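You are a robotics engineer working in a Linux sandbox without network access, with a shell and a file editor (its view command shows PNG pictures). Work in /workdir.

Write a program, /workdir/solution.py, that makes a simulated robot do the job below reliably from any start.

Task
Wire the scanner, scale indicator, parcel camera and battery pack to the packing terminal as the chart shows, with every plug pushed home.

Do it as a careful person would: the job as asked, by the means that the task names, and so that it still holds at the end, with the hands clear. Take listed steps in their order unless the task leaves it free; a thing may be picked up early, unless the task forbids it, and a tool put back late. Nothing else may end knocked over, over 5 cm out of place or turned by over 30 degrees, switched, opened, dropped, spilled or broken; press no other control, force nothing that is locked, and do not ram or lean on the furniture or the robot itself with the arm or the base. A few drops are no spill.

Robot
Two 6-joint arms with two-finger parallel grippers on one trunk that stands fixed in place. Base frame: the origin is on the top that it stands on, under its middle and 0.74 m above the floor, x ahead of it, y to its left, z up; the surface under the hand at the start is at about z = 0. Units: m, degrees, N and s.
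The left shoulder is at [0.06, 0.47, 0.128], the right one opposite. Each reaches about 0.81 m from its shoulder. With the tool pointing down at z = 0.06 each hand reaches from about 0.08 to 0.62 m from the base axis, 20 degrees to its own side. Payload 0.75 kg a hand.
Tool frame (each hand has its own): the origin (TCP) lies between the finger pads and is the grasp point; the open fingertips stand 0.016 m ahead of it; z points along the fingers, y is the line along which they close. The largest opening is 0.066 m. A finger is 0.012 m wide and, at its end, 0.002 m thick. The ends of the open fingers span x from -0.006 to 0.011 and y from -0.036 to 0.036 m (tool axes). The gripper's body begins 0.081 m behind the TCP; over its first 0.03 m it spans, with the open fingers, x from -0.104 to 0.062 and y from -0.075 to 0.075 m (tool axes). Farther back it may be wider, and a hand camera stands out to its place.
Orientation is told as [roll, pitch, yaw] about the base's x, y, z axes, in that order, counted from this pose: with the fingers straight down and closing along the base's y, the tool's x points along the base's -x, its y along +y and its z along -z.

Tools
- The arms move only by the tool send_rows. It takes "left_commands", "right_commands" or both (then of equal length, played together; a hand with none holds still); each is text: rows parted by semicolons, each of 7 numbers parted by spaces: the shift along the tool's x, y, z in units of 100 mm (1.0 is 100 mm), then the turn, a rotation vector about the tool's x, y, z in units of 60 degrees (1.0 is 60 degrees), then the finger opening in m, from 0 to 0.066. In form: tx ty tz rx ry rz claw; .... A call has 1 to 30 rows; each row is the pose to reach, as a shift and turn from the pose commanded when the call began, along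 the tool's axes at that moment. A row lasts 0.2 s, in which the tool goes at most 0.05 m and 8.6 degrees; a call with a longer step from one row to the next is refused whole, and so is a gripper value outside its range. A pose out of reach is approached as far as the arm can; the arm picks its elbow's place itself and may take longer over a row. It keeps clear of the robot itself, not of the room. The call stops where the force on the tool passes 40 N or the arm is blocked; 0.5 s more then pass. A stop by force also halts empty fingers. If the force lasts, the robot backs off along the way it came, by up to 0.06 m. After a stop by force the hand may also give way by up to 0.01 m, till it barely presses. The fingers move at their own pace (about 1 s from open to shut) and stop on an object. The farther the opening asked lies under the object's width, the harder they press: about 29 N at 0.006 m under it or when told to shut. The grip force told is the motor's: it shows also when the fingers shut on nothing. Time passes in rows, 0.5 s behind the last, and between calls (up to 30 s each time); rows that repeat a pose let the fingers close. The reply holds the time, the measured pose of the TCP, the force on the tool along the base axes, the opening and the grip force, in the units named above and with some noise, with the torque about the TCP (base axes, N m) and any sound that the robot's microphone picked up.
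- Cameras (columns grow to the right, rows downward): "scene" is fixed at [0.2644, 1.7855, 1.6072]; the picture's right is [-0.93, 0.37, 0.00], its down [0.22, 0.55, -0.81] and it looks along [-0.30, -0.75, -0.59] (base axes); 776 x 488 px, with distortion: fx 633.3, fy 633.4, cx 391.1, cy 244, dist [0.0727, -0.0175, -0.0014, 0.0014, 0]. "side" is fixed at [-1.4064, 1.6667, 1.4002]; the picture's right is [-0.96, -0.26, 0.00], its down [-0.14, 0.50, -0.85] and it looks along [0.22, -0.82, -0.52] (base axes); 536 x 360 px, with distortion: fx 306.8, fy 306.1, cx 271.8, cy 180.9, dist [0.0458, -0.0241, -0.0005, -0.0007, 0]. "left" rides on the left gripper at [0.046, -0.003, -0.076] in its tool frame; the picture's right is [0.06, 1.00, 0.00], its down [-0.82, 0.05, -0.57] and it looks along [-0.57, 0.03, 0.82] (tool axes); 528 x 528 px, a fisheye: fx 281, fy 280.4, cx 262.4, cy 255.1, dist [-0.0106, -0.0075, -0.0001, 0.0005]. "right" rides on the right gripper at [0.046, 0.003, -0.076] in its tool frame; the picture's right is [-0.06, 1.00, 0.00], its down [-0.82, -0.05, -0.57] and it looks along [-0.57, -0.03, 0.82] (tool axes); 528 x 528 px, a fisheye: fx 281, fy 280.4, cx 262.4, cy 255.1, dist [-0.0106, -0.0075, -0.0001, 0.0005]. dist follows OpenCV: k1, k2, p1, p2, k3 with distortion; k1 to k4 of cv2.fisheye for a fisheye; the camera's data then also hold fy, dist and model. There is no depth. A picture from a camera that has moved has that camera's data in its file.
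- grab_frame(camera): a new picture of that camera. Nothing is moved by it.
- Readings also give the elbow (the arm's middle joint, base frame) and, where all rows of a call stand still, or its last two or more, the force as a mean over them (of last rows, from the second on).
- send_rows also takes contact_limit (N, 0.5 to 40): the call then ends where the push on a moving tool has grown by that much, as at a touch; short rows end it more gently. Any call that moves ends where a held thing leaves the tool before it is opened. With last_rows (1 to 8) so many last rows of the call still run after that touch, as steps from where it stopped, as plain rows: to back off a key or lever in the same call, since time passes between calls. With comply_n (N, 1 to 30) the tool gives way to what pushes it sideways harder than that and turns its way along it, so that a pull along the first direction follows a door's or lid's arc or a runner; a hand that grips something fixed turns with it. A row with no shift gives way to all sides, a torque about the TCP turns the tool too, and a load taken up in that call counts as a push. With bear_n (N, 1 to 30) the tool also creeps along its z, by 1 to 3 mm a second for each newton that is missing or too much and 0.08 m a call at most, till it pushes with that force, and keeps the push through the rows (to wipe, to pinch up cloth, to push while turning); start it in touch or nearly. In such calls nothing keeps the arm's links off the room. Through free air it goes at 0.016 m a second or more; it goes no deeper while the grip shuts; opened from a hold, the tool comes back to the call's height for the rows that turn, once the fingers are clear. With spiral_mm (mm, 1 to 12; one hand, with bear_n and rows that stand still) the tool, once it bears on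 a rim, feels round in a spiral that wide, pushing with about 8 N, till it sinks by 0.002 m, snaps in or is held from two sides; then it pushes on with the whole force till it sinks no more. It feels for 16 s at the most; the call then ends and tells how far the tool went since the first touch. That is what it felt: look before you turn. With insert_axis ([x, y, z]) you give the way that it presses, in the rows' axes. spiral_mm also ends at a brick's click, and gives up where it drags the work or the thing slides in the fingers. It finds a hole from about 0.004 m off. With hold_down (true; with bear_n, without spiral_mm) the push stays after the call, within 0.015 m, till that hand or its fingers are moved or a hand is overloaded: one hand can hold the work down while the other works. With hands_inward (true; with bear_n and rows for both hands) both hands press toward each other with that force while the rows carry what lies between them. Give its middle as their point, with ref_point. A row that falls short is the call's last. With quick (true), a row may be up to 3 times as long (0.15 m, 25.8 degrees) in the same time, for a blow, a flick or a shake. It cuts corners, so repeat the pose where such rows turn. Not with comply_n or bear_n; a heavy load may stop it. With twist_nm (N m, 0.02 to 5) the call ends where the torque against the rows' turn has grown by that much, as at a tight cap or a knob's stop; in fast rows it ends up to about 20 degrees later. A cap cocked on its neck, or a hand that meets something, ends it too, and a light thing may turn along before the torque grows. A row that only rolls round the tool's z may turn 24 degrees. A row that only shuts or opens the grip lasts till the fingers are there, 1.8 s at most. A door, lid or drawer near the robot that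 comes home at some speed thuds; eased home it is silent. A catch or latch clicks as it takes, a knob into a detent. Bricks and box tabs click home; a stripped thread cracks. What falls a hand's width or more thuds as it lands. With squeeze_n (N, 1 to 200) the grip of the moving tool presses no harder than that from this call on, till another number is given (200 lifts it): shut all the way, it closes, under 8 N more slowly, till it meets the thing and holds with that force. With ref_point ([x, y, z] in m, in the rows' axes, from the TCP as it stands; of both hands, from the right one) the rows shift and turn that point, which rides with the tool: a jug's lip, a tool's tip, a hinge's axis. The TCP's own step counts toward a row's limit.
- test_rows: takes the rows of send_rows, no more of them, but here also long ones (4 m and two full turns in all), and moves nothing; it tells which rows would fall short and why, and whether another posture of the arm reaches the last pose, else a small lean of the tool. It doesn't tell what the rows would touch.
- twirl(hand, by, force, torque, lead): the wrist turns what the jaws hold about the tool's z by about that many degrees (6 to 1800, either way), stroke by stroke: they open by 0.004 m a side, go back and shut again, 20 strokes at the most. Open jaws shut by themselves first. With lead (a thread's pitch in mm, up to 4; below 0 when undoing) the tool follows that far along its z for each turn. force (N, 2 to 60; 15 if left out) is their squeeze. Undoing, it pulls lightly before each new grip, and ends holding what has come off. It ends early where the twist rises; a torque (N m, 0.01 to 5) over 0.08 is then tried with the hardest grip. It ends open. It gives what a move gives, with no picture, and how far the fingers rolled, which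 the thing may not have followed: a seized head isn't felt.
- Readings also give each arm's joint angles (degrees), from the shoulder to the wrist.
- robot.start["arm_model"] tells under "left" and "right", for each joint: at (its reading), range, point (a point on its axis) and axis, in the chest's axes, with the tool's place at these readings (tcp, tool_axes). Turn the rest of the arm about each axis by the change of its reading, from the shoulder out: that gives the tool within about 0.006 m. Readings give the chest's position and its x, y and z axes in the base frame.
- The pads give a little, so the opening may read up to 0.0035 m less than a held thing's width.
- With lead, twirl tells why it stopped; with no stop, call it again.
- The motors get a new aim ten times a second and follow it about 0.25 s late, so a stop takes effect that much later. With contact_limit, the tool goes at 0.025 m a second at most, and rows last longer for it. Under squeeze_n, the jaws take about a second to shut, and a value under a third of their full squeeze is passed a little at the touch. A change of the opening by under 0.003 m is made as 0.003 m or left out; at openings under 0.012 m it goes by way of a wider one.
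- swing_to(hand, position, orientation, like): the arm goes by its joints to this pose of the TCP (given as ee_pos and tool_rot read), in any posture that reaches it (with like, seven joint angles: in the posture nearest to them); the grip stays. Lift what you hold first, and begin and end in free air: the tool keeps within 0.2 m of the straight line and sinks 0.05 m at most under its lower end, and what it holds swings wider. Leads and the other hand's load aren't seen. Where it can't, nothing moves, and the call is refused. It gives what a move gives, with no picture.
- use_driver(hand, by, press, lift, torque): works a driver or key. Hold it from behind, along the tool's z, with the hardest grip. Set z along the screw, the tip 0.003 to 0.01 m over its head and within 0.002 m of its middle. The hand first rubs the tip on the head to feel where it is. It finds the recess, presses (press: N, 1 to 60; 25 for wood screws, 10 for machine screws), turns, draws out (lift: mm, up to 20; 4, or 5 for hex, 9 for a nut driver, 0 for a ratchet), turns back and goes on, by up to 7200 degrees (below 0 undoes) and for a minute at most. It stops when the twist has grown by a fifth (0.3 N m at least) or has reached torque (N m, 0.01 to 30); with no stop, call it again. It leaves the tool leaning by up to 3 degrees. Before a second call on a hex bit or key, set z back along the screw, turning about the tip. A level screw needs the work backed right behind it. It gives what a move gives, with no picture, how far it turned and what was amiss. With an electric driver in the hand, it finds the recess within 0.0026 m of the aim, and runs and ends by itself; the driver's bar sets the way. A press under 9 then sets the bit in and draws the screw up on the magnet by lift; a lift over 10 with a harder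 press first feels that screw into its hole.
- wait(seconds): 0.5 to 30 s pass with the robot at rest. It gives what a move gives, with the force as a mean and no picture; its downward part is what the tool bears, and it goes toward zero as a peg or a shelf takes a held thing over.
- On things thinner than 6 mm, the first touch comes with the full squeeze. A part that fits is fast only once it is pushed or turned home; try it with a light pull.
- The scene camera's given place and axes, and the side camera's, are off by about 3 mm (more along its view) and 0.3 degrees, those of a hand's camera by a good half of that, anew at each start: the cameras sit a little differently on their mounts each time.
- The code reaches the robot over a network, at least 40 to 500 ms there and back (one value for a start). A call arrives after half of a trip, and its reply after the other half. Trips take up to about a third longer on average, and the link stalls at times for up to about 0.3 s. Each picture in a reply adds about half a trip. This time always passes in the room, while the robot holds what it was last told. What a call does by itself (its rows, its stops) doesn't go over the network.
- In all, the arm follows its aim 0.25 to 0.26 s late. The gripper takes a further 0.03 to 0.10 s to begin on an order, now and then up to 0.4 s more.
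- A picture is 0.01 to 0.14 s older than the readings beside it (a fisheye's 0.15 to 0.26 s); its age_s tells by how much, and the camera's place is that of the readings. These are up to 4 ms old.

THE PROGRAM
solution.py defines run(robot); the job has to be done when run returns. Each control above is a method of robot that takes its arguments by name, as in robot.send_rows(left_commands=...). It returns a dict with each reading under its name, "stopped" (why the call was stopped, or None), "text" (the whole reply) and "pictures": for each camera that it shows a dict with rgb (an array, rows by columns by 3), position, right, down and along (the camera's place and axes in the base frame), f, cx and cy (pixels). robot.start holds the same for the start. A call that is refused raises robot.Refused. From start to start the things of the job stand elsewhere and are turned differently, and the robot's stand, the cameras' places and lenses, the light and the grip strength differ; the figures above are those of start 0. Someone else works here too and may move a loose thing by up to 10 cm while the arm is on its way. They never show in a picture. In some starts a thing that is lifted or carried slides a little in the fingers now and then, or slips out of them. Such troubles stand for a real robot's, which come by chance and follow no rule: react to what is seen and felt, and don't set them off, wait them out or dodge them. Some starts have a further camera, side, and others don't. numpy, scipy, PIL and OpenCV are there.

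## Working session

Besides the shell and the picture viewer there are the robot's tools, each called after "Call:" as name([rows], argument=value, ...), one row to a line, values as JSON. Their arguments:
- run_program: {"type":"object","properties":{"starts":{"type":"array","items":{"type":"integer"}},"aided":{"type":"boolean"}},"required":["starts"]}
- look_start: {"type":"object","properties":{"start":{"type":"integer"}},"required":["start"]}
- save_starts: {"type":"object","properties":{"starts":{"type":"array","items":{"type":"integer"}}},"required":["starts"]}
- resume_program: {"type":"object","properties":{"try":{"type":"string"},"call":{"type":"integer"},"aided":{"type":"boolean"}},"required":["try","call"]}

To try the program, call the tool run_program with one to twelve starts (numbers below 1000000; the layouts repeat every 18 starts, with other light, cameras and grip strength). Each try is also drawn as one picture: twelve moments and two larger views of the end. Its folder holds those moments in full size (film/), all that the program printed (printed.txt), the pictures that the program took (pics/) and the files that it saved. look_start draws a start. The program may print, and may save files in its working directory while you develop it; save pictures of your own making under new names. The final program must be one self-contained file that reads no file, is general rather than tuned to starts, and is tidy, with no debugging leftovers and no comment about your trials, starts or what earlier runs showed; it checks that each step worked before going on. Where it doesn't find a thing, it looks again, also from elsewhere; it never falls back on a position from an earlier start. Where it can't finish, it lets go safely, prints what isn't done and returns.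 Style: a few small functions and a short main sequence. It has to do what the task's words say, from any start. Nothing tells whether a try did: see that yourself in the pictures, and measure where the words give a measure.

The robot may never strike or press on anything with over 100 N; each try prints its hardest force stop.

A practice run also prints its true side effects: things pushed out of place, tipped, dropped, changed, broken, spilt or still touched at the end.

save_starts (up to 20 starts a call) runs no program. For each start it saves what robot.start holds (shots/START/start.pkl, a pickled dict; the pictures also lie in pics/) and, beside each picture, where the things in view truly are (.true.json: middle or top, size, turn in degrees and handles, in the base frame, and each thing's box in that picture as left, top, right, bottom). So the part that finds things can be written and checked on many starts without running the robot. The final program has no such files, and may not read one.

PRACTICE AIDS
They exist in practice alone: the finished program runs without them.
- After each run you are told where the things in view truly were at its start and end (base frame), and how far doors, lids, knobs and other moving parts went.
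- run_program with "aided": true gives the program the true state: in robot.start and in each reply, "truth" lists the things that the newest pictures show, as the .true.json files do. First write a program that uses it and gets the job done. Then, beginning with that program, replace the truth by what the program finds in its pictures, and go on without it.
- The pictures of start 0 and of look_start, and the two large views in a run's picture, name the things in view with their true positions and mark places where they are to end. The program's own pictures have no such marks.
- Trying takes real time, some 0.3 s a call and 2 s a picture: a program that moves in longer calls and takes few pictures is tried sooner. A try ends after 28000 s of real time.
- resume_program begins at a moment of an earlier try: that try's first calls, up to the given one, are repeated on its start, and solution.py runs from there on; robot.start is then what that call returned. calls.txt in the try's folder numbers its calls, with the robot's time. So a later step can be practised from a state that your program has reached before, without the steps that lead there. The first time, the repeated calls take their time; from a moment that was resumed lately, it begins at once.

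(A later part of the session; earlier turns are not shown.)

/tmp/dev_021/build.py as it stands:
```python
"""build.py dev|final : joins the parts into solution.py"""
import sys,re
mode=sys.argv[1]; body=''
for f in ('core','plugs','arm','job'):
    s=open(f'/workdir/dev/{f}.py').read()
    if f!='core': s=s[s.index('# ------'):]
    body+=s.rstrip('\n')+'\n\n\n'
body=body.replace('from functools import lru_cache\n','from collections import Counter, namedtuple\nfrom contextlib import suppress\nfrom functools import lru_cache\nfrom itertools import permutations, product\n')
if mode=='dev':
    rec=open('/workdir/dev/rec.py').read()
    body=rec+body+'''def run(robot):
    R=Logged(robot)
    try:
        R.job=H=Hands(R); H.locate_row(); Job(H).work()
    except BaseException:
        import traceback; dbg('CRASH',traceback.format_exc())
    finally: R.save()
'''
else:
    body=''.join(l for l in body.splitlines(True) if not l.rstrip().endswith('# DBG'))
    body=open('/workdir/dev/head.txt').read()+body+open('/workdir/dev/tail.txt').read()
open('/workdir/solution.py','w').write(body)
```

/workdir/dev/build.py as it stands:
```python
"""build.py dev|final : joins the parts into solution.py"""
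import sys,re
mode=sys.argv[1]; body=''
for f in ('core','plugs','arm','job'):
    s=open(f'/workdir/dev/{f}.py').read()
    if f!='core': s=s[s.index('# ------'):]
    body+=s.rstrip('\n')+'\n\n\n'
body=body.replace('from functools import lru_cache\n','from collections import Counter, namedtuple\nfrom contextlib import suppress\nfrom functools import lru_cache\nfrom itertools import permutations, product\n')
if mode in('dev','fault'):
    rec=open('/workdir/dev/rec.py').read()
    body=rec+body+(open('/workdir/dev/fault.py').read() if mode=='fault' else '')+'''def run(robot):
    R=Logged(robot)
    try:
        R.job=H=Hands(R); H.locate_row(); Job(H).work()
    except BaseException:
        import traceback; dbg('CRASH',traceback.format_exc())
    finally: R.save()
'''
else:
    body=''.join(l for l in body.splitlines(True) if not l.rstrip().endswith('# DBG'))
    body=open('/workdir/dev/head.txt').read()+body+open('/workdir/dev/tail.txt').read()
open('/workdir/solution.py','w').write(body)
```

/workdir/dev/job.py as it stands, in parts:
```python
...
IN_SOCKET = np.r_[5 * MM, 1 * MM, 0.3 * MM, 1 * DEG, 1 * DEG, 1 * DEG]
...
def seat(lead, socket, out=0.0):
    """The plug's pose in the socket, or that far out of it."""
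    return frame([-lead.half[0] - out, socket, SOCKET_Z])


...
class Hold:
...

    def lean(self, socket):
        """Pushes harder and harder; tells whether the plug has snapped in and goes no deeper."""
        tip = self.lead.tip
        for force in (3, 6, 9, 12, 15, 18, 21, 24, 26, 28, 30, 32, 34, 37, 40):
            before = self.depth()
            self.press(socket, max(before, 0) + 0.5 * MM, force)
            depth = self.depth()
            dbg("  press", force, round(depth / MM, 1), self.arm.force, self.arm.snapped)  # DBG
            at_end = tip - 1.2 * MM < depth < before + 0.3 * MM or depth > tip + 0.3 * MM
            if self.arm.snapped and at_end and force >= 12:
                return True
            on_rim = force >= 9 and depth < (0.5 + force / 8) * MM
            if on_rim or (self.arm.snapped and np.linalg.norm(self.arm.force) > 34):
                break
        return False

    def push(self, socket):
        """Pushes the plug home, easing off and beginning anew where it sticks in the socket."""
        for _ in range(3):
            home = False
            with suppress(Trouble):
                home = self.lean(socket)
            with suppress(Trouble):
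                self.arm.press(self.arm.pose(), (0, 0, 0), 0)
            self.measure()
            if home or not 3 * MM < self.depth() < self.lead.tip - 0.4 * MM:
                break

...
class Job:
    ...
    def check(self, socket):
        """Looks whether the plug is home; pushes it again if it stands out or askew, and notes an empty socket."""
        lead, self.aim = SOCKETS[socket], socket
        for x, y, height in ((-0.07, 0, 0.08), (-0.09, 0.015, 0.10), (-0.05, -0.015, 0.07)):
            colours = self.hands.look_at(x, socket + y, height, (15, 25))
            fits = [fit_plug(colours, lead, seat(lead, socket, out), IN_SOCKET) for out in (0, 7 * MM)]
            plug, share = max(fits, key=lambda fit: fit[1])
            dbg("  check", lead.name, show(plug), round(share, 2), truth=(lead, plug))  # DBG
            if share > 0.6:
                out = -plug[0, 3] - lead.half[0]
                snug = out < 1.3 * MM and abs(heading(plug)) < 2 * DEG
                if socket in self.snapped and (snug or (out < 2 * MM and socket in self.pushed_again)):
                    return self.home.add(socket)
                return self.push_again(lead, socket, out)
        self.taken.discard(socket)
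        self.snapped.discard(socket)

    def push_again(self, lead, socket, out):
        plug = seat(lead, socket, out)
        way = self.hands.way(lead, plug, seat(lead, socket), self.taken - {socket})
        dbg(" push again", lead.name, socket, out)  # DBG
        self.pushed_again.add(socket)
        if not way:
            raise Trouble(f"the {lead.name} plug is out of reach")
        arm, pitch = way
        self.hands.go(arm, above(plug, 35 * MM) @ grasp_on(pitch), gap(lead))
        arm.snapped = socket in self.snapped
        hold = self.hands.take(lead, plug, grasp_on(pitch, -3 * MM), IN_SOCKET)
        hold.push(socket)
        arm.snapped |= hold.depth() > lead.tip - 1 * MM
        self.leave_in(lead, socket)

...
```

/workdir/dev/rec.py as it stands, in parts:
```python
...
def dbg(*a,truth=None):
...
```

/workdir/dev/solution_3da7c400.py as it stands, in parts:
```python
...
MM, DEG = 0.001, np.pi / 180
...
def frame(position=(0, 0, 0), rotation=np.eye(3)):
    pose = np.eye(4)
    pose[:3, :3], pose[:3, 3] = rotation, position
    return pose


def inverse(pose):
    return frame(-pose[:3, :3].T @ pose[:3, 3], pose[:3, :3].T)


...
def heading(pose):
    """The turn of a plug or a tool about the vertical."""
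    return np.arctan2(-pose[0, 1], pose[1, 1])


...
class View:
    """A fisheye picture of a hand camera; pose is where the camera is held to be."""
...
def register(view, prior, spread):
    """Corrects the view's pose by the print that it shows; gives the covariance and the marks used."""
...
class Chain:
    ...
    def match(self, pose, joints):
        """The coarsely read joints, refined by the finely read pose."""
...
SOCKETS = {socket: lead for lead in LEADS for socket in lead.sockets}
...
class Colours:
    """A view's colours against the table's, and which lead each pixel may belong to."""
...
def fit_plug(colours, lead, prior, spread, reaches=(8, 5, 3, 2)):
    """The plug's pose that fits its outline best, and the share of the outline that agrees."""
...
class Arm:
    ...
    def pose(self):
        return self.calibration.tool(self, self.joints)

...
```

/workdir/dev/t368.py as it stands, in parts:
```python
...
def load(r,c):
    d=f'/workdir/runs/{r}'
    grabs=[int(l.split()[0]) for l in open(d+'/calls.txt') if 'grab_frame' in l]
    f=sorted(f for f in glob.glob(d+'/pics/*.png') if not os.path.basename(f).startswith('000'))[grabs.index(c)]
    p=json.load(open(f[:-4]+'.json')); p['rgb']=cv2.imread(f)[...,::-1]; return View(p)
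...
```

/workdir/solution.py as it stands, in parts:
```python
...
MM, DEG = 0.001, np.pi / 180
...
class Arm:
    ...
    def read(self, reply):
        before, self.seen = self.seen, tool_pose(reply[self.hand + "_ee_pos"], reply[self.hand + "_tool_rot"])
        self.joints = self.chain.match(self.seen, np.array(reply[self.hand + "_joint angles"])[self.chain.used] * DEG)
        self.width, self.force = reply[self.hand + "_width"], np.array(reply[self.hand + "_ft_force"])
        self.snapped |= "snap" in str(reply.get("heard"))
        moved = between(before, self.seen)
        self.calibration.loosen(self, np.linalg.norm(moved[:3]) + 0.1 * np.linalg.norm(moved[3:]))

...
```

View /workdir/view/a.png

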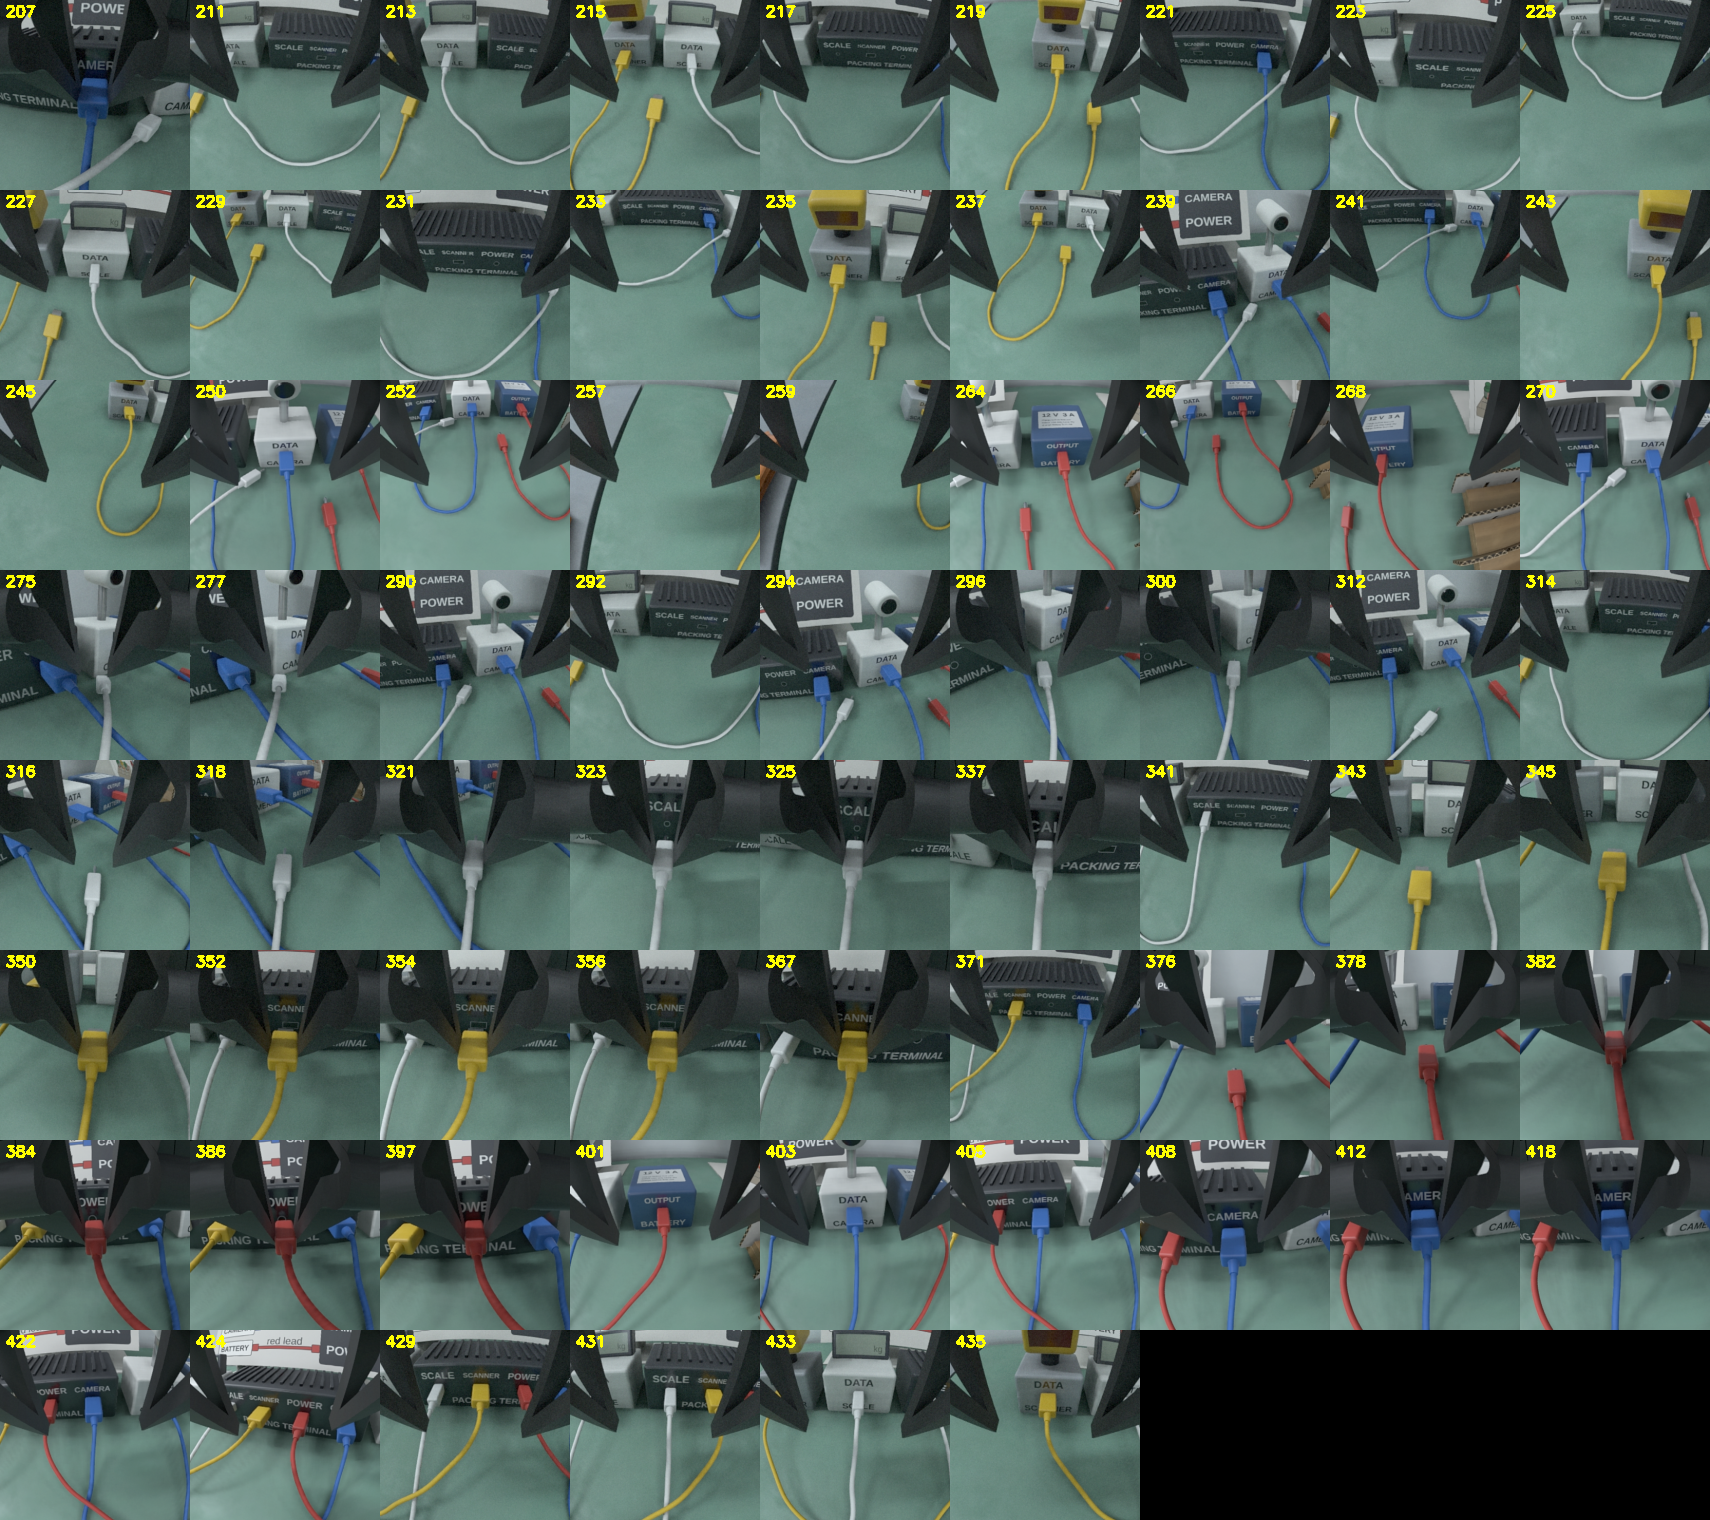

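```bash
cd /workdir && grep -h "press\|!!" runs/032_start376/dbg.txt | cut -c1-70; python - <<'EOF'
import glob,re,numpy as np,collections
tip=dict(yellow=9,white=14,blue=13,red=10); o=collections.defaultdict(list)
for f in sorted(glob.glob('runs/02[1-8]_*/dbg.txt')):
    lead=None; seq=[]
    for l in list(open(f))+['0 x']:
        m=re.match(r'\d+ (yellow|white|blue|red) \(',l) or re.search(r'push again (\w+)',l)
        p=re.search(r'press (\d+) (\S+) \[.*\] (\w+)',l)
        if p: seq.append((int(p[1]),float(p[2]),p[3]=='True'))
        elif seq and '!!' not in l:
            k=[i for i,s in enumerate(seq) if s[2]]
            if k and k[0]>0: i=k[0]; o[lead].append([seq[i][0],seq[-1][0],tip[lead]-seq[i-1][1],tip[lead]-seq[i][1],tip[lead]-seq[-1][1]])
            seq=[]
        if m: lead=m[1]
for k,v in o.items():
    v=np.array(v); print(k,len(v))
    for j,n in enumerate(('force at snap','last force','out before snap','out at snap','out at end')): print('   ',n,np.percentile(v[:,j],[0,5,25,50,75,95,100]).round(1))
EOF
```

```text
25   press 3 10.1 [-11.4  12.9   0.4] False 
26   press 6 10.1 [-14.    9.9   1.9] False 
27   press 9 10.1 [-15.8   8.5   3.1] False 
28   press 12 10.4 [-21.   10.8   2.3] False 
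29   press 15 10.1 [-13.7  -1.8   4. ] False 
30   press 18 10.2 [-22.1   5.5   2.9] False 
31   press 21 10.2 [-18.2  -4.4   4. ] False 
32   press 24 10.4 [-28.5   5.4   2.1] False 
33   press 26 10.6 [-23.   -2.1   5.3] False 
34   press 28 10.7 [-31.4   8.6   2.4] False 
35    !! send_rows None stopped in row 3 (left hand): the force on the
50   press 3 9.5 [-11.5  -7.4   1.4] False 
51   press 6 9.7 [-16.2  -7.7   1.8] False 
52   press 9 9.9 [-18.1  -6.2   3.9] False 
53   press 12 9.9 [-21.6  -8.2   4.9] False 
54   press 15 9.9 [-24.   -6.1   7.2] False 
55   press 18 9.9 [-26.   -4.9   6.9] False 
56   press 21 10.0 [-30.9  -7.9   8.5] False 
57   press 24 10.1 [-30.4  -4.5   5.3] False 
58   press 26 10.2 [-27.6  -1.5   6.9] False 
59   press 28 10.4 [-35.5  -5.3   5.9] False 
60   press 30 10.8 [-31.7  -2.3   6.6] False 
61    !! send_rows None stopped in row 4 (right hand): the force on th
74   press 3 12.4 [-11.5 -11.3   0.1] False 
75   press 6 12.6 [-13.8 -12.1  -0.3] False 
76   press 9 12.6 [-5.6  6.9  4.2] False 
77   press 12 12.6 [-10.3   2.    2.3] False 
78   press 15 12.9 [-26.9 -17.7  -0.4] False 
79   press 18 12.9 [-16.1   4.2   6. ] False 
80   press 21 13.0 [-34.5 -18.4   1.1] False 
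81    !! send_rows None stopped in row 3 (right hand): the force on th
yellow 78
    force at snap [15. 15. 18. 18. 21. 24. 26.]
    last force [15.  18.  18.  21.  21.  24.3 26. ]
    out before snap [0.9 1.2 1.9 3.  3.7 4.2 5.1]
    out at snap [-1.3 -0.8 -0.5 -0.3  0.   0.7  1.2]
    out at end [-1.3 -0.8 -0.5 -0.4 -0.2  0.   0.2]
red 76
    force at snap [12. 15. 15. 18. 21. 24. 26.]
    last force [15. 15. 18. 21. 24. 26. 28.]
    out before snap [0.7 1.1 2.3 3.2 3.8 4.8 5.6]
    out at snap [-1.3 -0.9 -0.6  0.   0.4  1.2  2. ]
    out at end [-1.3 -1.1 -0.6 -0.4  0.   0.8  1.2]
white 78
    force at snap [15. 15. 18. 18. 24. 24. 26.]
    last force [18. 18. 21. 24. 24. 26. 28.]
    out before snap [0.9 1.8 2.7 3.2 4.1 4.6 5.3]
    out at snap [-0.6 -0.4  0.   0.4  0.9  1.5  1.6]
    out at end [-0.6 -0.4 -0.1  0.2  0.5  0.8  1.2]
blue 77
    force at snap [15. 15. 18. 18. 21. 24. 26.]
    last force [15. 15. 18. 21. 21. 24. 26.]
    out before snap [0.8 1.2 2.2 3.1 3.8 4.2 4.4]
    out at snap [-1.3 -0.9 -0.6 -0.4 -0.1  0.7  1.4]
    out at end [-1.3 -1.  -0.7 -0.5 -0.3 -0.1  0.3]
```

```bash
cd /workdir && python - <<'EOF'
import glob,re,numpy as np
o=[]
for f in sorted(glob.glob('runs/02[0-8]_*/dbg.txt')):
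    for l in open(f):
        m=re.search(r'check (\w+) \((\S+) (\S+) (\S+) \| (\S+) (\S+) (\S+)\) (\S+)',l)
        if m and float(m[8])>0.6: o.append(round(-float(m[2])-15,1))
print(len(o),sorted(o)[-25:])
p='dev/job.py'
s=open(p).read()
def rep(a,b):
    global s
    assert s.count(a)==1,a
    s=s.replace(a,b)
rep('''    def lean(self, socket):
        """Pushes harder and harder; tells whether the plug has snapped in and goes no deeper."""
''','''    def lean(self, socket, least):
        """Pushes harder and harder, to least N or more; tells whether the plug has snapped in and goes no deeper."""
''')
rep('at_end and force >= 12:','at_end and force >= least:')
rep('''    def push(self, socket):
''','''    def push(self, socket, least=12):
''')
rep('home = self.lean(socket)','home = self.lean(socket, least)')
rep('''        hold.push(socket)
''','''        hold.push(socket, least=24)
''')
rep('out < 1.3 * MM and','out < 0.85 * MM and')
open(p,'w').write(s)
EOF
python dev/build.py final && md5sum solution.py && awk 'length>120' solution.py | wc -l; grep -n "def lean" -A30 solution.py
```

```text
355 [0.4, 0.5, 0.5, 0.5, 0.5, 0.5, 0.5, 0.5, 0.5, 0.5, 0.6, 0.6, 0.7, 0.7, 0.8, 0.8, 0.8, 0.9, 0.9, 1.0, 1.1, 1.1, 1.2, 4.1, 5.8]
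1cca89f736631d6c92fdad7cb82abc23  solution.py
0
918:    def lean(self, socket, least):
919-        """Pushes harder and harder, to least N or more; tells whether the plug has snapped in and goes no deeper."""
920-        tip = self.lead.tip
921-        for force in (3, 6, 9, 12, 15, 18, 21, 24, 26, 28, 30, 32, 34, 37, 40):
922-            before = self.depth()
923-            self.press(socket, max(before, 0) + 0.5 * MM, force)
924-            depth = self.depth()
925-            at_end = tip - 1.2 * MM < depth < before + 0.3 * MM or depth > tip + 0.3 * MM
926-            if self.arm.snapped and at_end and force >= least:
927-                return True
928-            on_rim = force >= 9 and depth < (0.5 + force / 8) * MM
929-            if on_rim or (self.arm.snapped and np.linalg.norm(self.arm.force) > 34):
930-                break
931-        return False
932-
933-    def push(self, socket, least=12):
934-        """Pushes the plug home, easing off and beginning anew where it sticks in the socket."""
935-        for _ in range(3):
936-            home = False
937-            with suppress(Trouble):
938-                home = self.lean(socket, least)
939-            with suppress(Trouble):
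940-                self.arm.press(self.arm.pose(), (0, 0, 0), 0)
941-            self.measure()
942-            if home or not 3 * MM < self.depth() < self.lead.tip - 0.4 * MM:
943-                break
944-
945-    def plug_in(self, socket):
946-        """Tries till the plug is past the socket's mouth."""
947-        self.carry(seat(self.lead, socket, self.lead.tip + 15 * MM))
948-        self.measure()
```

Call:
run_program(starts=[376])

```text
start 376: the program ran to its end; ended at 643 s after 411 calls; force stops 0; side effects: none; picture: runs/034_start376/film.png
truly, at the start (base frame, m): yellow lead middle [0.191, 0.234, 0.003]; yellow plug middle [0.287, 0.304, 0.006], turned -75.0 degrees; yellow plug middle [0.309, 0.221, 0.006], turned -75.0 degrees; white lead middle [0.307, 0.097, 0.004]; white plug middle [0.383, 0.192, 0.006], turned -59.0 degrees; white plug middle [0.427, 0.118, 0.006], turned -59.0 degrees; blue lead middle [0.295, 0.039, 0.003]; blue plug middle [0.412, 0.067, 0.007], turned -98.0 degrees; blue plug middle [0.402, -0.019, 0.007], turned -97.0 degrees; red lead middle [0.322, -0.149, 0.003]; red plug middle [0.411, -0.069, 0.007], turned -69.0 degrees; red plug middle [0.441, -0.149, 0.007], turned -69.0 degrees; long divider strip middle [0.292, -0.35, 0.033], turned -90.0 degrees; long divider strip middle [0.336, -0.35, 0.033], turned -90.0 degrees; short divider strip middle [0.38, -0.35, 0.033], turned -90.0 degrees; strip stand middle [0.358, -0.35, 0.011], turned -90.0 degrees
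truly, at the end (base frame, m): yellow lead middle [0.362, 0.215, 0.02]; yellow plug middle [0.457, 0.335, 0.032], turned -90.0 degrees; yellow plug middle [0.457, 0.095, 0.032], turned -90.0 degrees; white lead middle [0.348, 0.191, 0.015]; white plug middle [0.46, 0.235, 0.032], turned -90.0 degrees; white plug middle [0.46, 0.145, 0.032], turned -90.0 degrees; blue lead middle [0.348, -0.047, 0.014]; blue plug middle [0.459, -0.005, 0.032], turned -90.0 degrees; blue plug middle [0.459, -0.095, 0.032], turned -91.0 degrees; red lead middle [0.362, -0.075, 0.02]; red plug middle [0.458, 0.045, 0.032], turned -90.0 degrees; red plug middle [0.458, -0.195, 0.032], turned -90.0 degrees; long divider strip middle [0.292, -0.35, 0.033], turned -90.0 degrees; long divider strip middle [0.336, -0.35, 0.033], turned -90.0 degrees; short divider strip middle [0.38, -0.35, 0.033], turned -90.0 degrees; strip stand middle [0.358, -0.35, 0.011], turned -90.0 degrees
All four leads are wired, with every plug home.
```

Call:
run_program(starts=[540,541,542,543,544,545,546,547,548])

```text
start 540: the program ran to its end; ended at 399 s after 312 calls; force stops 1, the hardest at 40 N; side effects: none; picture: runs/035_start540/film.png
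truly, at the start (base frame, m): yellow lead middle [0.276, 0.386, 0.003]; yellow plug middle [0.395, 0.37, 0.006], turned -119.0 degrees; yellow plug middle [0.353, 0.295, 0.006], turned -119.0 degrees; white lead middle [0.219, 0.161, 0.003]; white plug middle [0.33, 0.21, 0.006], turned -87.0 degrees; white plug middle [0.335, 0.124, 0.006], turned -87.0 degrees; blue lead middle [0.193, 0.053, 0.003]; blue plug middle [0.314, 0.041, 0.007], turned -116.0 degrees; blue plug middle [0.276, -0.036, 0.007], turned -116.0 degrees; red lead middle [0.211, -0.229, 0.003]; red plug middle [0.277, -0.129, 0.007], turned -55.0 degrees; red plug middle [0.327, -0.2, 0.007], turned -55.0 degrees; wiring chart middle [0.633, 0.001, 0.165], turned -88.0 degrees; long divider strip middle [0.286, -0.35, 0.033], turned -90.0 degrees; short divider strip middle [0.33, -0.35, 0.033], turned -90.0 degrees; long divider strip middle [0.242, -0.35, 0.033], turned -90.0 degrees
truly, at the end (base frame, m): yellow lead middle [0.312, 0.215, 0.021]; yellow plug middle [0.407, 0.335, 0.032], turned -90.0 degrees; yellow plug middle [0.407, 0.095, 0.032], turned -90.0 degrees; white lead middle [0.298, 0.191, 0.015]; white plug middle [0.41, 0.235, 0.032], turned -90.0 degrees; white plug middle [0.41, 0.145, 0.032], turned -90.0 degrees; blue lead middle [0.298, -0.051, 0.015]; blue plug middle [0.409, -0.005, 0.032], turned -90.0 degrees; blue plug middle [0.409, -0.095, 0.032], turned -90.0 degrees; red lead middle [0.312, -0.074, 0.02]; red plug middle [0.408, 0.045, 0.032], turned -90.0 degrees; red plug middle [0.408, -0.195, 0.032], turned -90.0 degrees; long divider strip middle [0.286, -0.35, 0.033], turned -90.0 degrees; short divider strip middle [0.33, -0.35, 0.033], turned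 -90.0 degrees; long divider strip middle [0.242, -0.35, 0.033], turned -90.0 degrees; short divider strip middle [0.374, -0.35, 0.033], turned -90.0 degrees
All four leads are wired, with every plug home.

start 541: the program ran to its end; ended at 425 s after 311 calls; force stops 1, the hardest at 40 N; side effects: none; picture: runs/035_start541/film.png
truly, at the start (base frame, m): yellow lead middle [0.246, 0.325, 0.003]; yellow plug middle [0.365, 0.313, 0.006], turned -117.0 degrees; yellow plug middle [0.326, 0.237, 0.006], turned -117.0 degrees; white lead middle [0.272, 0.052, 0.004]; white plug middle [0.34, 0.154, 0.006], turned -56.0 degrees; white plug middle [0.388, 0.082, 0.006], turned -53.0 degrees; blue lead middle [0.32, -0.004, 0.003]; blue plug middle [0.439, 0.021, 0.007], turned -99.0 degrees; blue plug middle [0.425, -0.064, 0.007], turned -99.0 degrees; red lead middle [0.24, -0.189, 0.003]; red plug middle [0.346, -0.133, 0.007], turned -84.0 degrees; red plug middle [0.356, -0.218, 0.007], turned -84.0 degrees; long divider strip middle [0.292, -0.35, 0.033], turned -90.0 degrees; long divider strip middle [0.336, -0.35, 0.033], turned -90.0 degrees; short divider strip middle [0.38, -0.35, 0.033], turned -90.0 degrees; strip stand middle [0.358, -0.35, 0.011], turned -90.0 degrees
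truly, at the end (base frame, m): yellow lead middle [0.362, 0.215, 0.02]; yellow plug middle [0.457, 0.335, 0.032], turned -90.0 degrees; yellow plug middle [0.457, 0.095, 0.032], turned -90.0 degrees; white lead middle [0.348, 0.191, 0.015]; white plug middle [0.46, 0.235, 0.032], turned -90.0 degrees; white plug middle [0.46, 0.145, 0.032], turned -90.0 degrees; blue lead middle [0.348, -0.051, 0.015]; blue plug middle [0.459, -0.005, 0.032], turned -90.0 degrees; blue plug middle [0.459, -0.095, 0.032], turned -90.0 degrees; red lead middle [0.362, -0.074, 0.02]; red plug middle [0.458, 0.045, 0.032], turned -90.0 degrees; red plug middle [0.458, -0.195, 0.032], turned -90.0 degrees; long divider strip middle [0.292, -0.35, 0.033], turned -90.0 degrees; long divider strip middle [0.336, -0.35, 0.033], turned -90.0 degrees; short divider strip middle [0.38, -0.35, 0.033], turned -90.0 degrees; strip stand middle [0.358, -0.35, 0.011], turned -90.0 degrees
All four leads are wired, with every plug home.

start 542: the program ran to its end; ended at 394 s after 292 calls; force stops 0; side effects: none; picture: runs/035_start542/film.png
truly, at the start (base frame, m): yellow lead middle [0.278, 0.344, 0.003]; yellow plug middle [0.397, 0.357, 0.006], turned -105.0 degrees; yellow plug middle [0.375, 0.274, 0.006], turned -105.0 degrees; white lead middle [0.306, 0.121, 0.003]; white plug middle [0.413, 0.179, 0.006], turned -82.0 degrees; white plug middle [0.425, 0.094, 0.006], turned -82.0 degrees; blue lead middle [0.268, -0.012, 0.003]; blue plug middle [0.383, 0.029, 0.007], turned -92.0 degrees; blue plug middle [0.38, -0.057, 0.007], turned -91.0 degrees; red lead middle [0.268, -0.073, 0.004]; red plug middle [0.374, -0.019, 0.007], turned -86.0 degrees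; red plug middle [0.383, -0.104, 0.007], turned -84.0 degrees; wiring chart middle [0.683, -0.037, 0.165], turned -90.0 degrees; long divider strip middle [0.336, -0.35, 0.033], turned -90.0 degrees; short divider strip middle [0.38, -0.35, 0.033], turned -90.0 degrees; long divider strip middle [0.292, -0.35, 0.033], turned -90.0 degrees
truly, at the end (base frame, m): yellow lead middle [0.362, 0.215, 0.02]; yellow plug middle [0.457, 0.335, 0.032], turned -90.0 degrees; yellow plug middle [0.457, 0.095, 0.032], turned -90.0 degrees; white lead middle [0.348, 0.191, 0.015]; white plug middle [0.46, 0.235, 0.032], turned -90.0 degrees; white plug middle [0.46, 0.145, 0.032], turned -90.0 degrees; blue lead middle [0.348, -0.051, 0.015]; blue plug middle [0.459, -0.005, 0.032], turned -90.0 degrees; red lead middle [0.362, -0.074, 0.02]; red plug middle [0.458, 0.045, 0.032], turned -90.0 degrees; red plug middle [0.458, -0.195, 0.032], turned -90.0 degrees; long divider strip middle [0.292, -0.35, 0.033], turned -90.0 degrees; long divider strip middle [0.336, -0.35, 0.033], turned -90.0 degrees; short divider strip middle [0.38, -0.35, 0.033], turned -90.0 degrees; strip stand middle [0.358, -0.35, 0.011], turned -90.0 degrees; short divider strip middle [0.424, -0.35, 0.033], turned -90.0 degrees
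All four leads are wired, with every plug home.

start 543: the program ran to its end; ended at 559 s after 319 calls; force stops 0; side effects: none; picture: runs/035_start543/film.png
truly, at the start (base frame, m): yellow lead middle [0.28, 0.267, 0.003]; yellow plug middle [0.374, 0.34, 0.006], turned -74.0 degrees; yellow plug middle [0.399, 0.258, 0.006], turned -74.0 degrees; white lead middle [0.269, 0.22, 0.005]; white plug middle [0.391, 0.194, 0.006], turned -119.0 degrees; white plug middle [0.342, 0.129, 0.006], turned -118.0 degrees; blue lead middle [0.325, -0.013, 0.003]; blue plug middle [0.416, 0.067, 0.007], turned -70.0 degrees; blue plug middle [0.446, -0.014, 0.007], turned -70.0 degrees; red lead middle [0.231, -0.174, 0.003]; red plug middle [0.329, -0.105, 0.007], turned -76.0 degrees; red plug middle [0.35, -0.189, 0.007], turned -76.0 degrees; long divider strip middle [0.336, -0.35, 0.033], turned -90.0 degrees; short divider strip middle [0.38, -0.35, 0.033], turned -90.0 degrees; long divider strip middle [0.292, -0.35, 0.033], turned -90.0 degrees; short divider strip middle [0.424, -0.35, 0.033], turned -90.0 degrees
truly, at the end (base frame, m): yellow lead middle [0.362, 0.215, 0.02]; yellow plug middle [0.457, 0.335, 0.032], turned -90.0 degrees; yellow plug middle [0.457, 0.095, 0.032], turned -90.0 degrees; white lead middle [0.348, 0.191, 0.015]; white plug middle [0.46, 0.235, 0.032], turned -90.0 degrees; white plug middle [0.46, 0.145, 0.032], turned -90.0 degrees; blue lead middle [0.348, -0.051, 0.015]; blue plug middle [0.459, -0.005, 0.032], turned -90.0 degrees; blue plug middle [0.459, -0.095, 0.032], turned -90.0 degrees; red lead middle [0.362, -0.075, 0.02]; red plug middle [0.458, 0.045, 0.032], turned -90.0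 degrees; red plug middle [0.458, -0.195, 0.032], turned -90.0 degrees; long divider strip middle [0.292, -0.35, 0.033], turned -90.0 degrees; long divider strip middle [0.336, -0.35, 0.033], turned -90.0 degrees; short divider strip middle [0.38, -0.35, 0.033], turned -90.0 degrees; strip stand middle [0.358, -0.35, 0.011], turned -90.0 degrees
All four leads are wired, with every plug home.

start 544: the program ran to its end; ended at 453 s after 324 calls; force stops 0; side effects: none; picture: runs/035_start544/film.png
truly, at the start (base frame, m): yellow lead middle [0.209, 0.226, 0.004]; yellow plug middle [0.329, 0.221, 0.006], turned -112.0 degrees; yellow plug middle [0.293, 0.143, 0.006], turned -114.0 degrees; white lead middle [0.317, 0.207, 0.003]; white plug middle [0.439, 0.205, 0.006], turned -111.0 degrees; white plug middle [0.408, 0.125, 0.006], turned -112.0 degrees; blue lead middle [0.24, 0.037, 0.003]; blue plug middle [0.361, 0.049, 0.007], turned -105.0 degrees; blue plug middle [0.338, -0.034, 0.007], turned -105.0 degrees; red lead middle [0.306, -0.08, 0.003]; red plug middle [0.427, -0.064, 0.007], turned -107.0 degrees; red plug middle [0.402, -0.147, 0.007], turned -107.0 degrees; long divider strip middle [0.336, -0.35, 0.033], turned -90.0 degrees; short divider strip middle [0.38, -0.35, 0.033], turned -90.0 degrees; long divider strip middle [0.292, -0.35, 0.033], turned -90.0 degrees; short divider strip middle [0.424, -0.35, 0.033], turned -90.0 degrees
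truly, at the end (base frame, m): yellow lead middle [0.362, 0.215, 0.021]; yellow plug middle [0.457, 0.335, 0.032], turned -90.0 degrees; yellow plug middle [0.457, 0.095, 0.032], turned -90.0 degrees; white lead middle [0.348, 0.191, 0.015]; white plug middle [0.46, 0.235, 0.032], turned -90.0 degrees; white plug middle [0.46, 0.145, 0.032], turned -90.0 degrees; blue lead middle [0.348, -0.051, 0.015]; blue plug middle [0.459, -0.005, 0.032], turned -90.0 degrees; blue plug middle [0.459, -0.095, 0.032], turned -90.0 degrees; red lead middle [0.362, -0.077, 0.02]; red plug middle [0.458, 0.045, 0.032], turned -90.0 degrees; red plug middle [0.457, -0.195, 0.032], turned -91.0 degrees; long divider strip middle [0.292, -0.35, 0.033], turned -90.0 degrees; long divider strip middle [0.336, -0.35, 0.033], turned -90.0 degrees; short divider strip middle [0.38, -0.35, 0.033], turned -90.0 degrees; strip stand middle [0.358, -0.35, 0.011], turned -90.0 degrees
All four leads are wired, with every plug home.

start 545: the program ran to its end; ended at 484 s after 328 calls; force stops 0; side effects: none; picture: runs/035_start545/film.png
truly, at the start (base frame, m): yellow lead middle [0.299, 0.444, 0.003]; yellow plug middle [0.417, 0.463, 0.006], turned -102.0 degrees; yellow plug middle [0.399, 0.379, 0.006], turned -102.0 degrees; white lead middle [0.243, 0.109, 0.004]; white plug middle [0.348, 0.175, 0.006], turned -83.0 degrees; white plug middle [0.362, 0.081, 0.006], turned -78.0 degrees; blue lead middle [0.319, 0.058, 0.003]; blue plug middle [0.409, 0.131, 0.007], turned -79.0 degrees; blue plug middle [0.446, 0.051, 0.007], turned -72.0 degrees; red lead middle [0.294, -0.118, 0.003]; red plug middle [0.399, -0.061, 0.007], turned -83.0 degrees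; red plug middle [0.41, -0.146, 0.007], turned -83.0 degrees; ink carton middle [0.358, -0.45, 0.025], turned -90.0 degrees; green ink bottle middle [0.431, -0.59, 0.04], turned -110.0 degrees; blue ink bottle middle [0.357, -0.59, 0.04], turned -110.0 degrees; green ink bottle middle [0.283, -0.59, 0.04], turned -90.0 degrees
truly, at the end (base frame, m): yellow lead middle [0.362, 0.315, 0.021]; yellow plug middle [0.457, 0.435, 0.032], turned -90.0 degrees; yellow plug middle [0.457, 0.195, 0.032], turned -90.0 degrees; white lead middle [0.348, 0.291, 0.015]; white plug middle [0.46, 0.335, 0.032], turned -90.0 degrees; white plug middle [0.46, 0.245, 0.032], turned -90.0 degrees; blue lead middle [0.348, 0.049, 0.016]; blue plug middle [0.459, 0.095, 0.032], turned -90.0 degrees; blue plug middle [0.459, 0.005, 0.032], turned -90.0 degrees; red lead middle [0.362, 0.026, 0.021]; red plug middle [0.458, 0.145, 0.032], turned -90.0 degrees; red plug middle [0.457, -0.095, 0.032], turned -91.0 degrees; ink carton middle [0.358, -0.45, 0.025], turned -90.0 degrees; long divider strip middle [0.292, -0.25, 0.033], turned -90.0 degrees; long divider strip middle [0.336, -0.25, 0.033], turned -90.0 degrees; short divider strip middle [0.38, -0.25, 0.033], turned -90.0 degrees
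All four leads are wired, with every plug home.

start 546: the program ran to its end; ended at 553 s after 341 calls; force stops 0; side effects: none; picture: runs/035_start546/film.png
truly, at the start (base frame, m): yellow lead middle [0.173, 0.263, 0.004]; yellow plug middle [0.29, 0.284, 0.006], turned -102.0 degrees; yellow plug middle [0.274, 0.199, 0.006], turned -101.0 degrees; white lead middle [0.288, 0.275, 0.003]; white plug middle [0.407, 0.255, 0.006], turned -120.0 degrees; white plug middle [0.364, 0.181, 0.006], turned -120.0 degrees; blue lead middle [0.317, 0.023, 0.003]; blue plug middle [0.394, 0.117, 0.007], turned -60.0 degrees; blue plug middle [0.436, 0.042, 0.007], turned -60.0 degrees; red lead middle [0.327, -0.125, 0.003]; red plug middle [0.395, -0.027, 0.007], turned -56.0 degrees; red plug middle [0.443, -0.098, 0.007], turned -56.0 degrees; long divider strip middle [0.292, -0.3, 0.033], turned -90.0 degrees; long divider strip middle [0.336, -0.3, 0.033], turned -90.0 degrees; short divider strip middle [0.38, -0.3, 0.033], turned -90.0 degrees; strip stand middle [0.358, -0.3, 0.011], turned -90.0 degrees
truly, at the end (base frame, m): yellow lead middle [0.362, 0.265, 0.021]; yellow plug middle [0.457, 0.385, 0.032], turned -90.0 degrees; yellow plug middle [0.457, 0.145, 0.032], turned -90.0 degrees; white lead middle [0.348, 0.241, 0.015]; white plug middle [0.46, 0.285, 0.032], turned -90.0 degrees; white plug middle [0.46, 0.195, 0.032], turned -90.0 degrees; blue lead middle [0.348, -0.001, 0.015]; blue plug middle [0.459, 0.045, 0.032], turned -90.0 degrees; blue plug middle [0.459, -0.045, 0.032], turned -90.0 degrees; red lead middle [0.362, -0.024, 0.021]; red plug middle [0.458, 0.095, 0.032], turned -90.0 degrees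; red plug middle [0.458, -0.145, 0.032], turned -90.0 degrees; long divider strip middle [0.292, -0.3, 0.033], turned -90.0 degrees; long divider strip middle [0.336, -0.3, 0.033], turned -90.0 degrees; short divider strip middle [0.38, -0.3, 0.033], turned -90.0 degrees; strip stand middle [0.358, -0.3, 0.011], turned -90.0 degrees
All four leads are wired, with every plug home.

start 547: the program ran to its end; ended at 512 s after 335 calls; force stops 0; side effects: none; picture: runs/035_start547/film.png
truly, at the start (base frame, m): yellow lead middle [0.316, 0.368, 0.003]; yellow plug middle [0.436, 0.369, 0.006], turned -110.0 degrees; yellow plug middle [0.406, 0.289, 0.006], turned -110.0 degrees; white lead middle [0.249, 0.156, 0.003]; white plug middle [0.363, 0.199, 0.006], turned -90.0 degrees; white plug middle [0.362, 0.113, 0.006], turned -90.0 degrees; blue lead middle [0.274, 0.051, 0.003]; blue plug middle [0.395, 0.05, 0.007], turned -111.0 degrees; blue plug middle [0.364, -0.03, 0.007], turned -111.0 degrees; red lead middle [0.347, -0.251, 0.003]; red plug middle [0.443, -0.185, 0.007], turned -73.0 degrees; red plug middle [0.468, -0.267, 0.007], turned -73.0 degrees; long divider strip middle [0.336, -0.35, 0.033], turned -90.0 degrees; short divider strip middle [0.38, -0.35, 0.033], turned -90.0 degrees; long divider strip middle [0.292, -0.35, 0.033], turned -90.0 degrees; short divider strip middle [0.424, -0.35, 0.033], turned -90.0 degrees
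truly, at the end (base frame, m): yellow lead middle [0.362, 0.215, 0.021]; yellow plug middle [0.457, 0.335, 0.032], turned -90.0 degrees; yellow plug middle [0.457, 0.095, 0.032], turned -90.0 degrees; white lead middle [0.348, 0.191, 0.015]; white plug middle [0.46, 0.235, 0.032], turned -90.0 degrees; white plug middle [0.46, 0.145, 0.032], turned -90.0 degrees; blue lead middle [0.348, -0.051, 0.015]; blue plug middle [0.459, -0.005, 0.032], turned -90.0 degrees; blue plug middle [0.459, -0.095, 0.032], turned -90.0 degrees; red lead middle [0.362, -0.072, 0.02]; red plug middle [0.458, 0.045, 0.032], turned -90.0 degrees; red plug middle [0.458, -0.195, 0.032], turned -90.0 degrees; long divider strip middle [0.292, -0.35, 0.033], turned -90.0 degrees; long divider strip middle [0.336, -0.35, 0.033], turned -90.0 degrees; short divider strip middle [0.38, -0.35, 0.033], turned -90.0 degrees; strip stand middle [0.358, -0.35, 0.011], turned -90.0 degrees
All four leads are wired, with every plug home.

start 548: the program ran to its end; ended at 424 s after 314 calls; force stops 0; side effects: none; picture: runs/035_start548/film.png
truly, at the start (base frame, m): yellow lead middle [0.31, 0.241, 0.003]; yellow plug middle [0.396, 0.324, 0.006], turned -67.0 degrees; yellow plug middle [0.43, 0.245, 0.006], turned -67.0 degrees; white lead middle [0.24, 0.113, 0.003]; white plug middle [0.353, 0.156, 0.006], turned -90.0 degrees; white plug middle [0.353, 0.07, 0.006], turned -90.0 degrees; blue lead middle [0.302, 0.006, 0.003]; blue plug middle [0.421, 0.025, 0.007], turned -102.0 degrees; blue plug middle [0.404, -0.06, 0.007], turned -102.0 degrees; red lead middle [0.323, -0.193, 0.003]; red plug middle [0.411, -0.112, 0.007], turned -69.0 degrees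; red plug middle [0.442, -0.192, 0.007], turned -69.0 degrees; long divider strip middle [0.336, -0.35, 0.033], turned -90.0 degrees; short divider strip middle [0.38, -0.35, 0.033], turned -90.0 degrees; long divider strip middle [0.292, -0.35, 0.033], turned -90.0 degrees; short divider strip middle [0.424, -0.35, 0.033], turned -90.0 degrees
truly, at the end (base frame, m): yellow lead middle [0.362, 0.215, 0.021]; yellow plug middle [0.457, 0.335, 0.032], turned -90.0 degrees; yellow plug middle [0.457, 0.095, 0.032], turned -90.0 degrees; white lead middle [0.348, 0.191, 0.015]; white plug middle [0.46, 0.235, 0.032], turned -90.0 degrees; white plug middle [0.46, 0.145, 0.032], turned -90.0 degrees; blue lead middle [0.348, -0.051, 0.015]; blue plug middle [0.459, -0.005, 0.032], turned -90.0 degrees; blue plug middle [0.459, -0.095, 0.032], turned -90.0 degrees; red lead middle [0.362, -0.074, 0.02]; red plug middle [0.458, 0.045, 0.032], turned -90.0 degrees; red plug middle [0.458, -0.195, 0.032], turned -90.0 degrees; long divider strip middle [0.292, -0.35, 0.033], turned -90.0 degrees; long divider strip middle [0.336, -0.35, 0.033], turned -90.0 degrees; short divider strip middle [0.38, -0.35, 0.033], turned -90.0 degrees; strip stand middle [0.358, -0.35, 0.011], turned -90.0 degrees
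All four leads are wired, with every plug home.
```

```bash
cd /workdir && for s in 542 544 545; do echo; echo $s; awk '{printf "%s%s ", $1, substr($4,1,2)}' runs/035_start$s/calls.txt | sed 's/[0-9]*se /./g'; done; echo; cat > dev/tseat.py <<'EOF'
"""tseat.py run rowx rowy socket : how far the plug of that socket stands out, in each picture that shows it"""
import sys,glob,os,json; sys.path.insert(0,'/workdir/dev')
from job import *
r,x,y,s=sys.argv[1],*map(float,sys.argv[2:5]); d=f'/workdir/runs/{r}'; lead=SOCKETS[s]
grabs=[int(l.split()[0]) for l in open(d+'/calls.txt') if 'grab_frame' in l]
fs=sorted(f for f in glob.glob(d+'/pics/*.png') if not os.path.basename(f).startswith('000'))
spread=np.diag(np.r_[[8*MM]*3,[3*DEG]*3]**2); fix={h:frame([-x,-y,0]) for h in 'tr'}; out=[]
for c,f in zip(grabs,fs):
    p=json.load(open(f[:-4]+'.json')); p['rgb']=cv2.imread(f)[...,::-1]; v=View(p); raw=v.pose; h='r' if 'right' in f else 't'
    v.pose=fix[h]@raw
    if abs(v.pose[1,3]-s)>0.11: continue
    n=register(v,v.pose,spread)[1]
    if n>5: fix[h]=v.pose@inverse(raw)
    q,sh=fit_plug(Colours(v),lead,seat(lead,s),IN_SOCKET)
    if sh>.55 and n>1: out.append(f'{c}:{-q[0,3]*1e3-15:.1f}mm/{heading(q)/DEG:.1f}deg(n{n},{sh:.2f})')
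print(r,lead.name,s,*out)
EOF
python dev/tseat.py 035_start544 .473 .07 -0.265 & python dev/tseat.py 035_start545 .473 .17 -0.265 & python dev/tseat.py 035_start542 .473 .07 -0.165 & python dev/tseat.py 035_start543 .473 .07 -0.265 & python dev/tseat.py 030_start375 .473 .07 -0.265; wait
```

```text
542
1sw 2sw 3sw .5gr 6sw 7sw .9gr 10sw 11sw .13gr .15gr .17gr .19sw 20sw .22gr .24gr .26gr .28gr .30gr ..33gr .35gr .37gr ...........49gr ...53sw 54sw .56gr .58gr .60gr .62gr ..65gr .67gr .69gr ........78gr ...82gr .84gr .86gr .88gr .90gr ..93gr .95gr ....100gr .102gr .104gr .106gr ..109gr .111gr .113gr .........123gr ...127sw 128sw .130gr .132gr .134gr ..137gr .139gr .141gr ...........153gr ...157gr .159gr .161gr .163gr ...167gr .169gr .171gr ..........182gr ...186gr .188sw 189sw .191gr .193gr ..196gr .198gr .200gr .........210gr ...214gr .216gr .218gr ..221gr .223gr .225gr ..........236gr ...240sw 241sw .243gr .245gr .247gr ..250gr .252gr .254gr ...........266gr ...270sw 271sw .273gr .275gr .277gr .279gr .281sw 282sw .284gr .286gr .288gr .290gr .292sw 
544
1sw 2sw 3sw .5gr 6sw 7sw .9gr 10sw 11sw .13gr .15gr .17gr .19sw 20sw .22gr .24gr .26gr .28gr .30gr ..33gr .35gr .37gr ...........49gr ...53sw 54sw .56gr .58gr .60gr ..63gr .65gr .67gr ..........78gr ...82sw 83sw .85gr .87gr .89gr ..92gr .94gr .96gr ..........107gr ...111sw 112sw .114gr .116gr .118gr .120gr .122gr ..125gr .127gr ....132gr .134gr .136gr .138gr ...142gr .144gr .146gr .........156gr ...160gr .162gr .164gr .166gr ....171gr .173gr .175gr .........185gr ...189sw 190sw .192gr .194gr .196gr .198gr .200gr ...204gr .206gr ....211gr .213gr .215gr .217gr ..220gr .222gr .224gr ............237gr ...241gr .243gr .245gr ..248gr .250gr .252gr ......259gr .261gr ..........272gr ...276gr .278sw 279sw .281gr .283gr ..286gr .288gr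 .290gr ..........301gr ...305gr .307gr .309gr .311gr .313sw 314sw .316gr .318gr .320gr .322gr .324sw 
545
1sw 2sw 3sw .5gr 6sw 7sw .9gr 10sw 11sw .13gr .15gr .17sw 18sw .20gr .22gr .24gr .26gr .28gr .30gr .32gr ...36gr .38gr .40gr ..........51gr ...55sw 56sw .58gr .60gr .62gr .64gr ....69gr .71gr ....76gr .78gr .80gr .82gr .84gr .86gr ..........97gr .99gr .101gr .103gr ..106gr .108gr .110gr ..........121gr ...125gr .127sw 128sw .130gr .132gr .134gr ...138gr ..141gr .143gr ......150gr .152gr .........162gr ...166gr .168gr .170gr .172gr ...176gr .178gr .180gr ...........192gr ...196gr .198gr .200gr .202gr ..205gr .207gr .209gr ...........221gr ...225gr .227gr .229gr ..232gr .234gr .236gr .........246gr ...250gr .252gr .254gr ...258gr .260gr .262gr .........272gr ...276gr .278gr .280gr ....285gr .287gr .289gr ............302gr ...306sw 307sw .309gr .311gr .313sw 314sw .316gr .318gr .320gr .322gr .324gr .326gr .328sw 
035_start544 red -0.265 118:0.1mm/0.2deg(n10,1.00) 132:0.3mm/0.2deg(n10,1.00) 156:0.2mm/0.5deg(n9,1.00)
030_start375 red -0.265 86:-0.6mm/0.0deg(n5,0.84) 114:-0.1mm/0.0deg(n8,0.74) 156:-0.2mm/0.2deg(n8,1.00) 171:-0.2mm/-0.1deg(n8,1.00) 340:-0.4mm/0.1deg(n4,1.00)
035_start543 red -0.265 75:-0.7mm/-0.1deg(n6,0.94) 81:-0.5mm/1.3deg(n21,0.98) 83:-0.6mm/0.5deg(n11,1.00) 85:-0.6mm/0.5deg(n16,0.59) 90:-2.9mm/-0.7deg(n12,0.64) 97:-0.5mm/0.4deg(n10,1.00) 124:-0.5mm/0.3deg(n9,0.88) 300:-0.3mm/-0.1deg(n5,0.98)
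035_start545 red -0.265 121:-0.9mm/0.2deg(n5,0.89) 150:-0.5mm/0.7deg(n11,0.68) 162:-0.4mm/0.5deg(n11,0.97) 309:-0.3mm/-0.6deg(n5,1.00)
035_start542 blue -0.165 123:-0.5mm/0.2deg(n8,0.93) 191:-0.6mm/-0.6deg(n13,0.63) 210:0.2mm/-0.2deg(n11,0.98) 275:-0.9mm/-0.2deg(n3,1.00)
```

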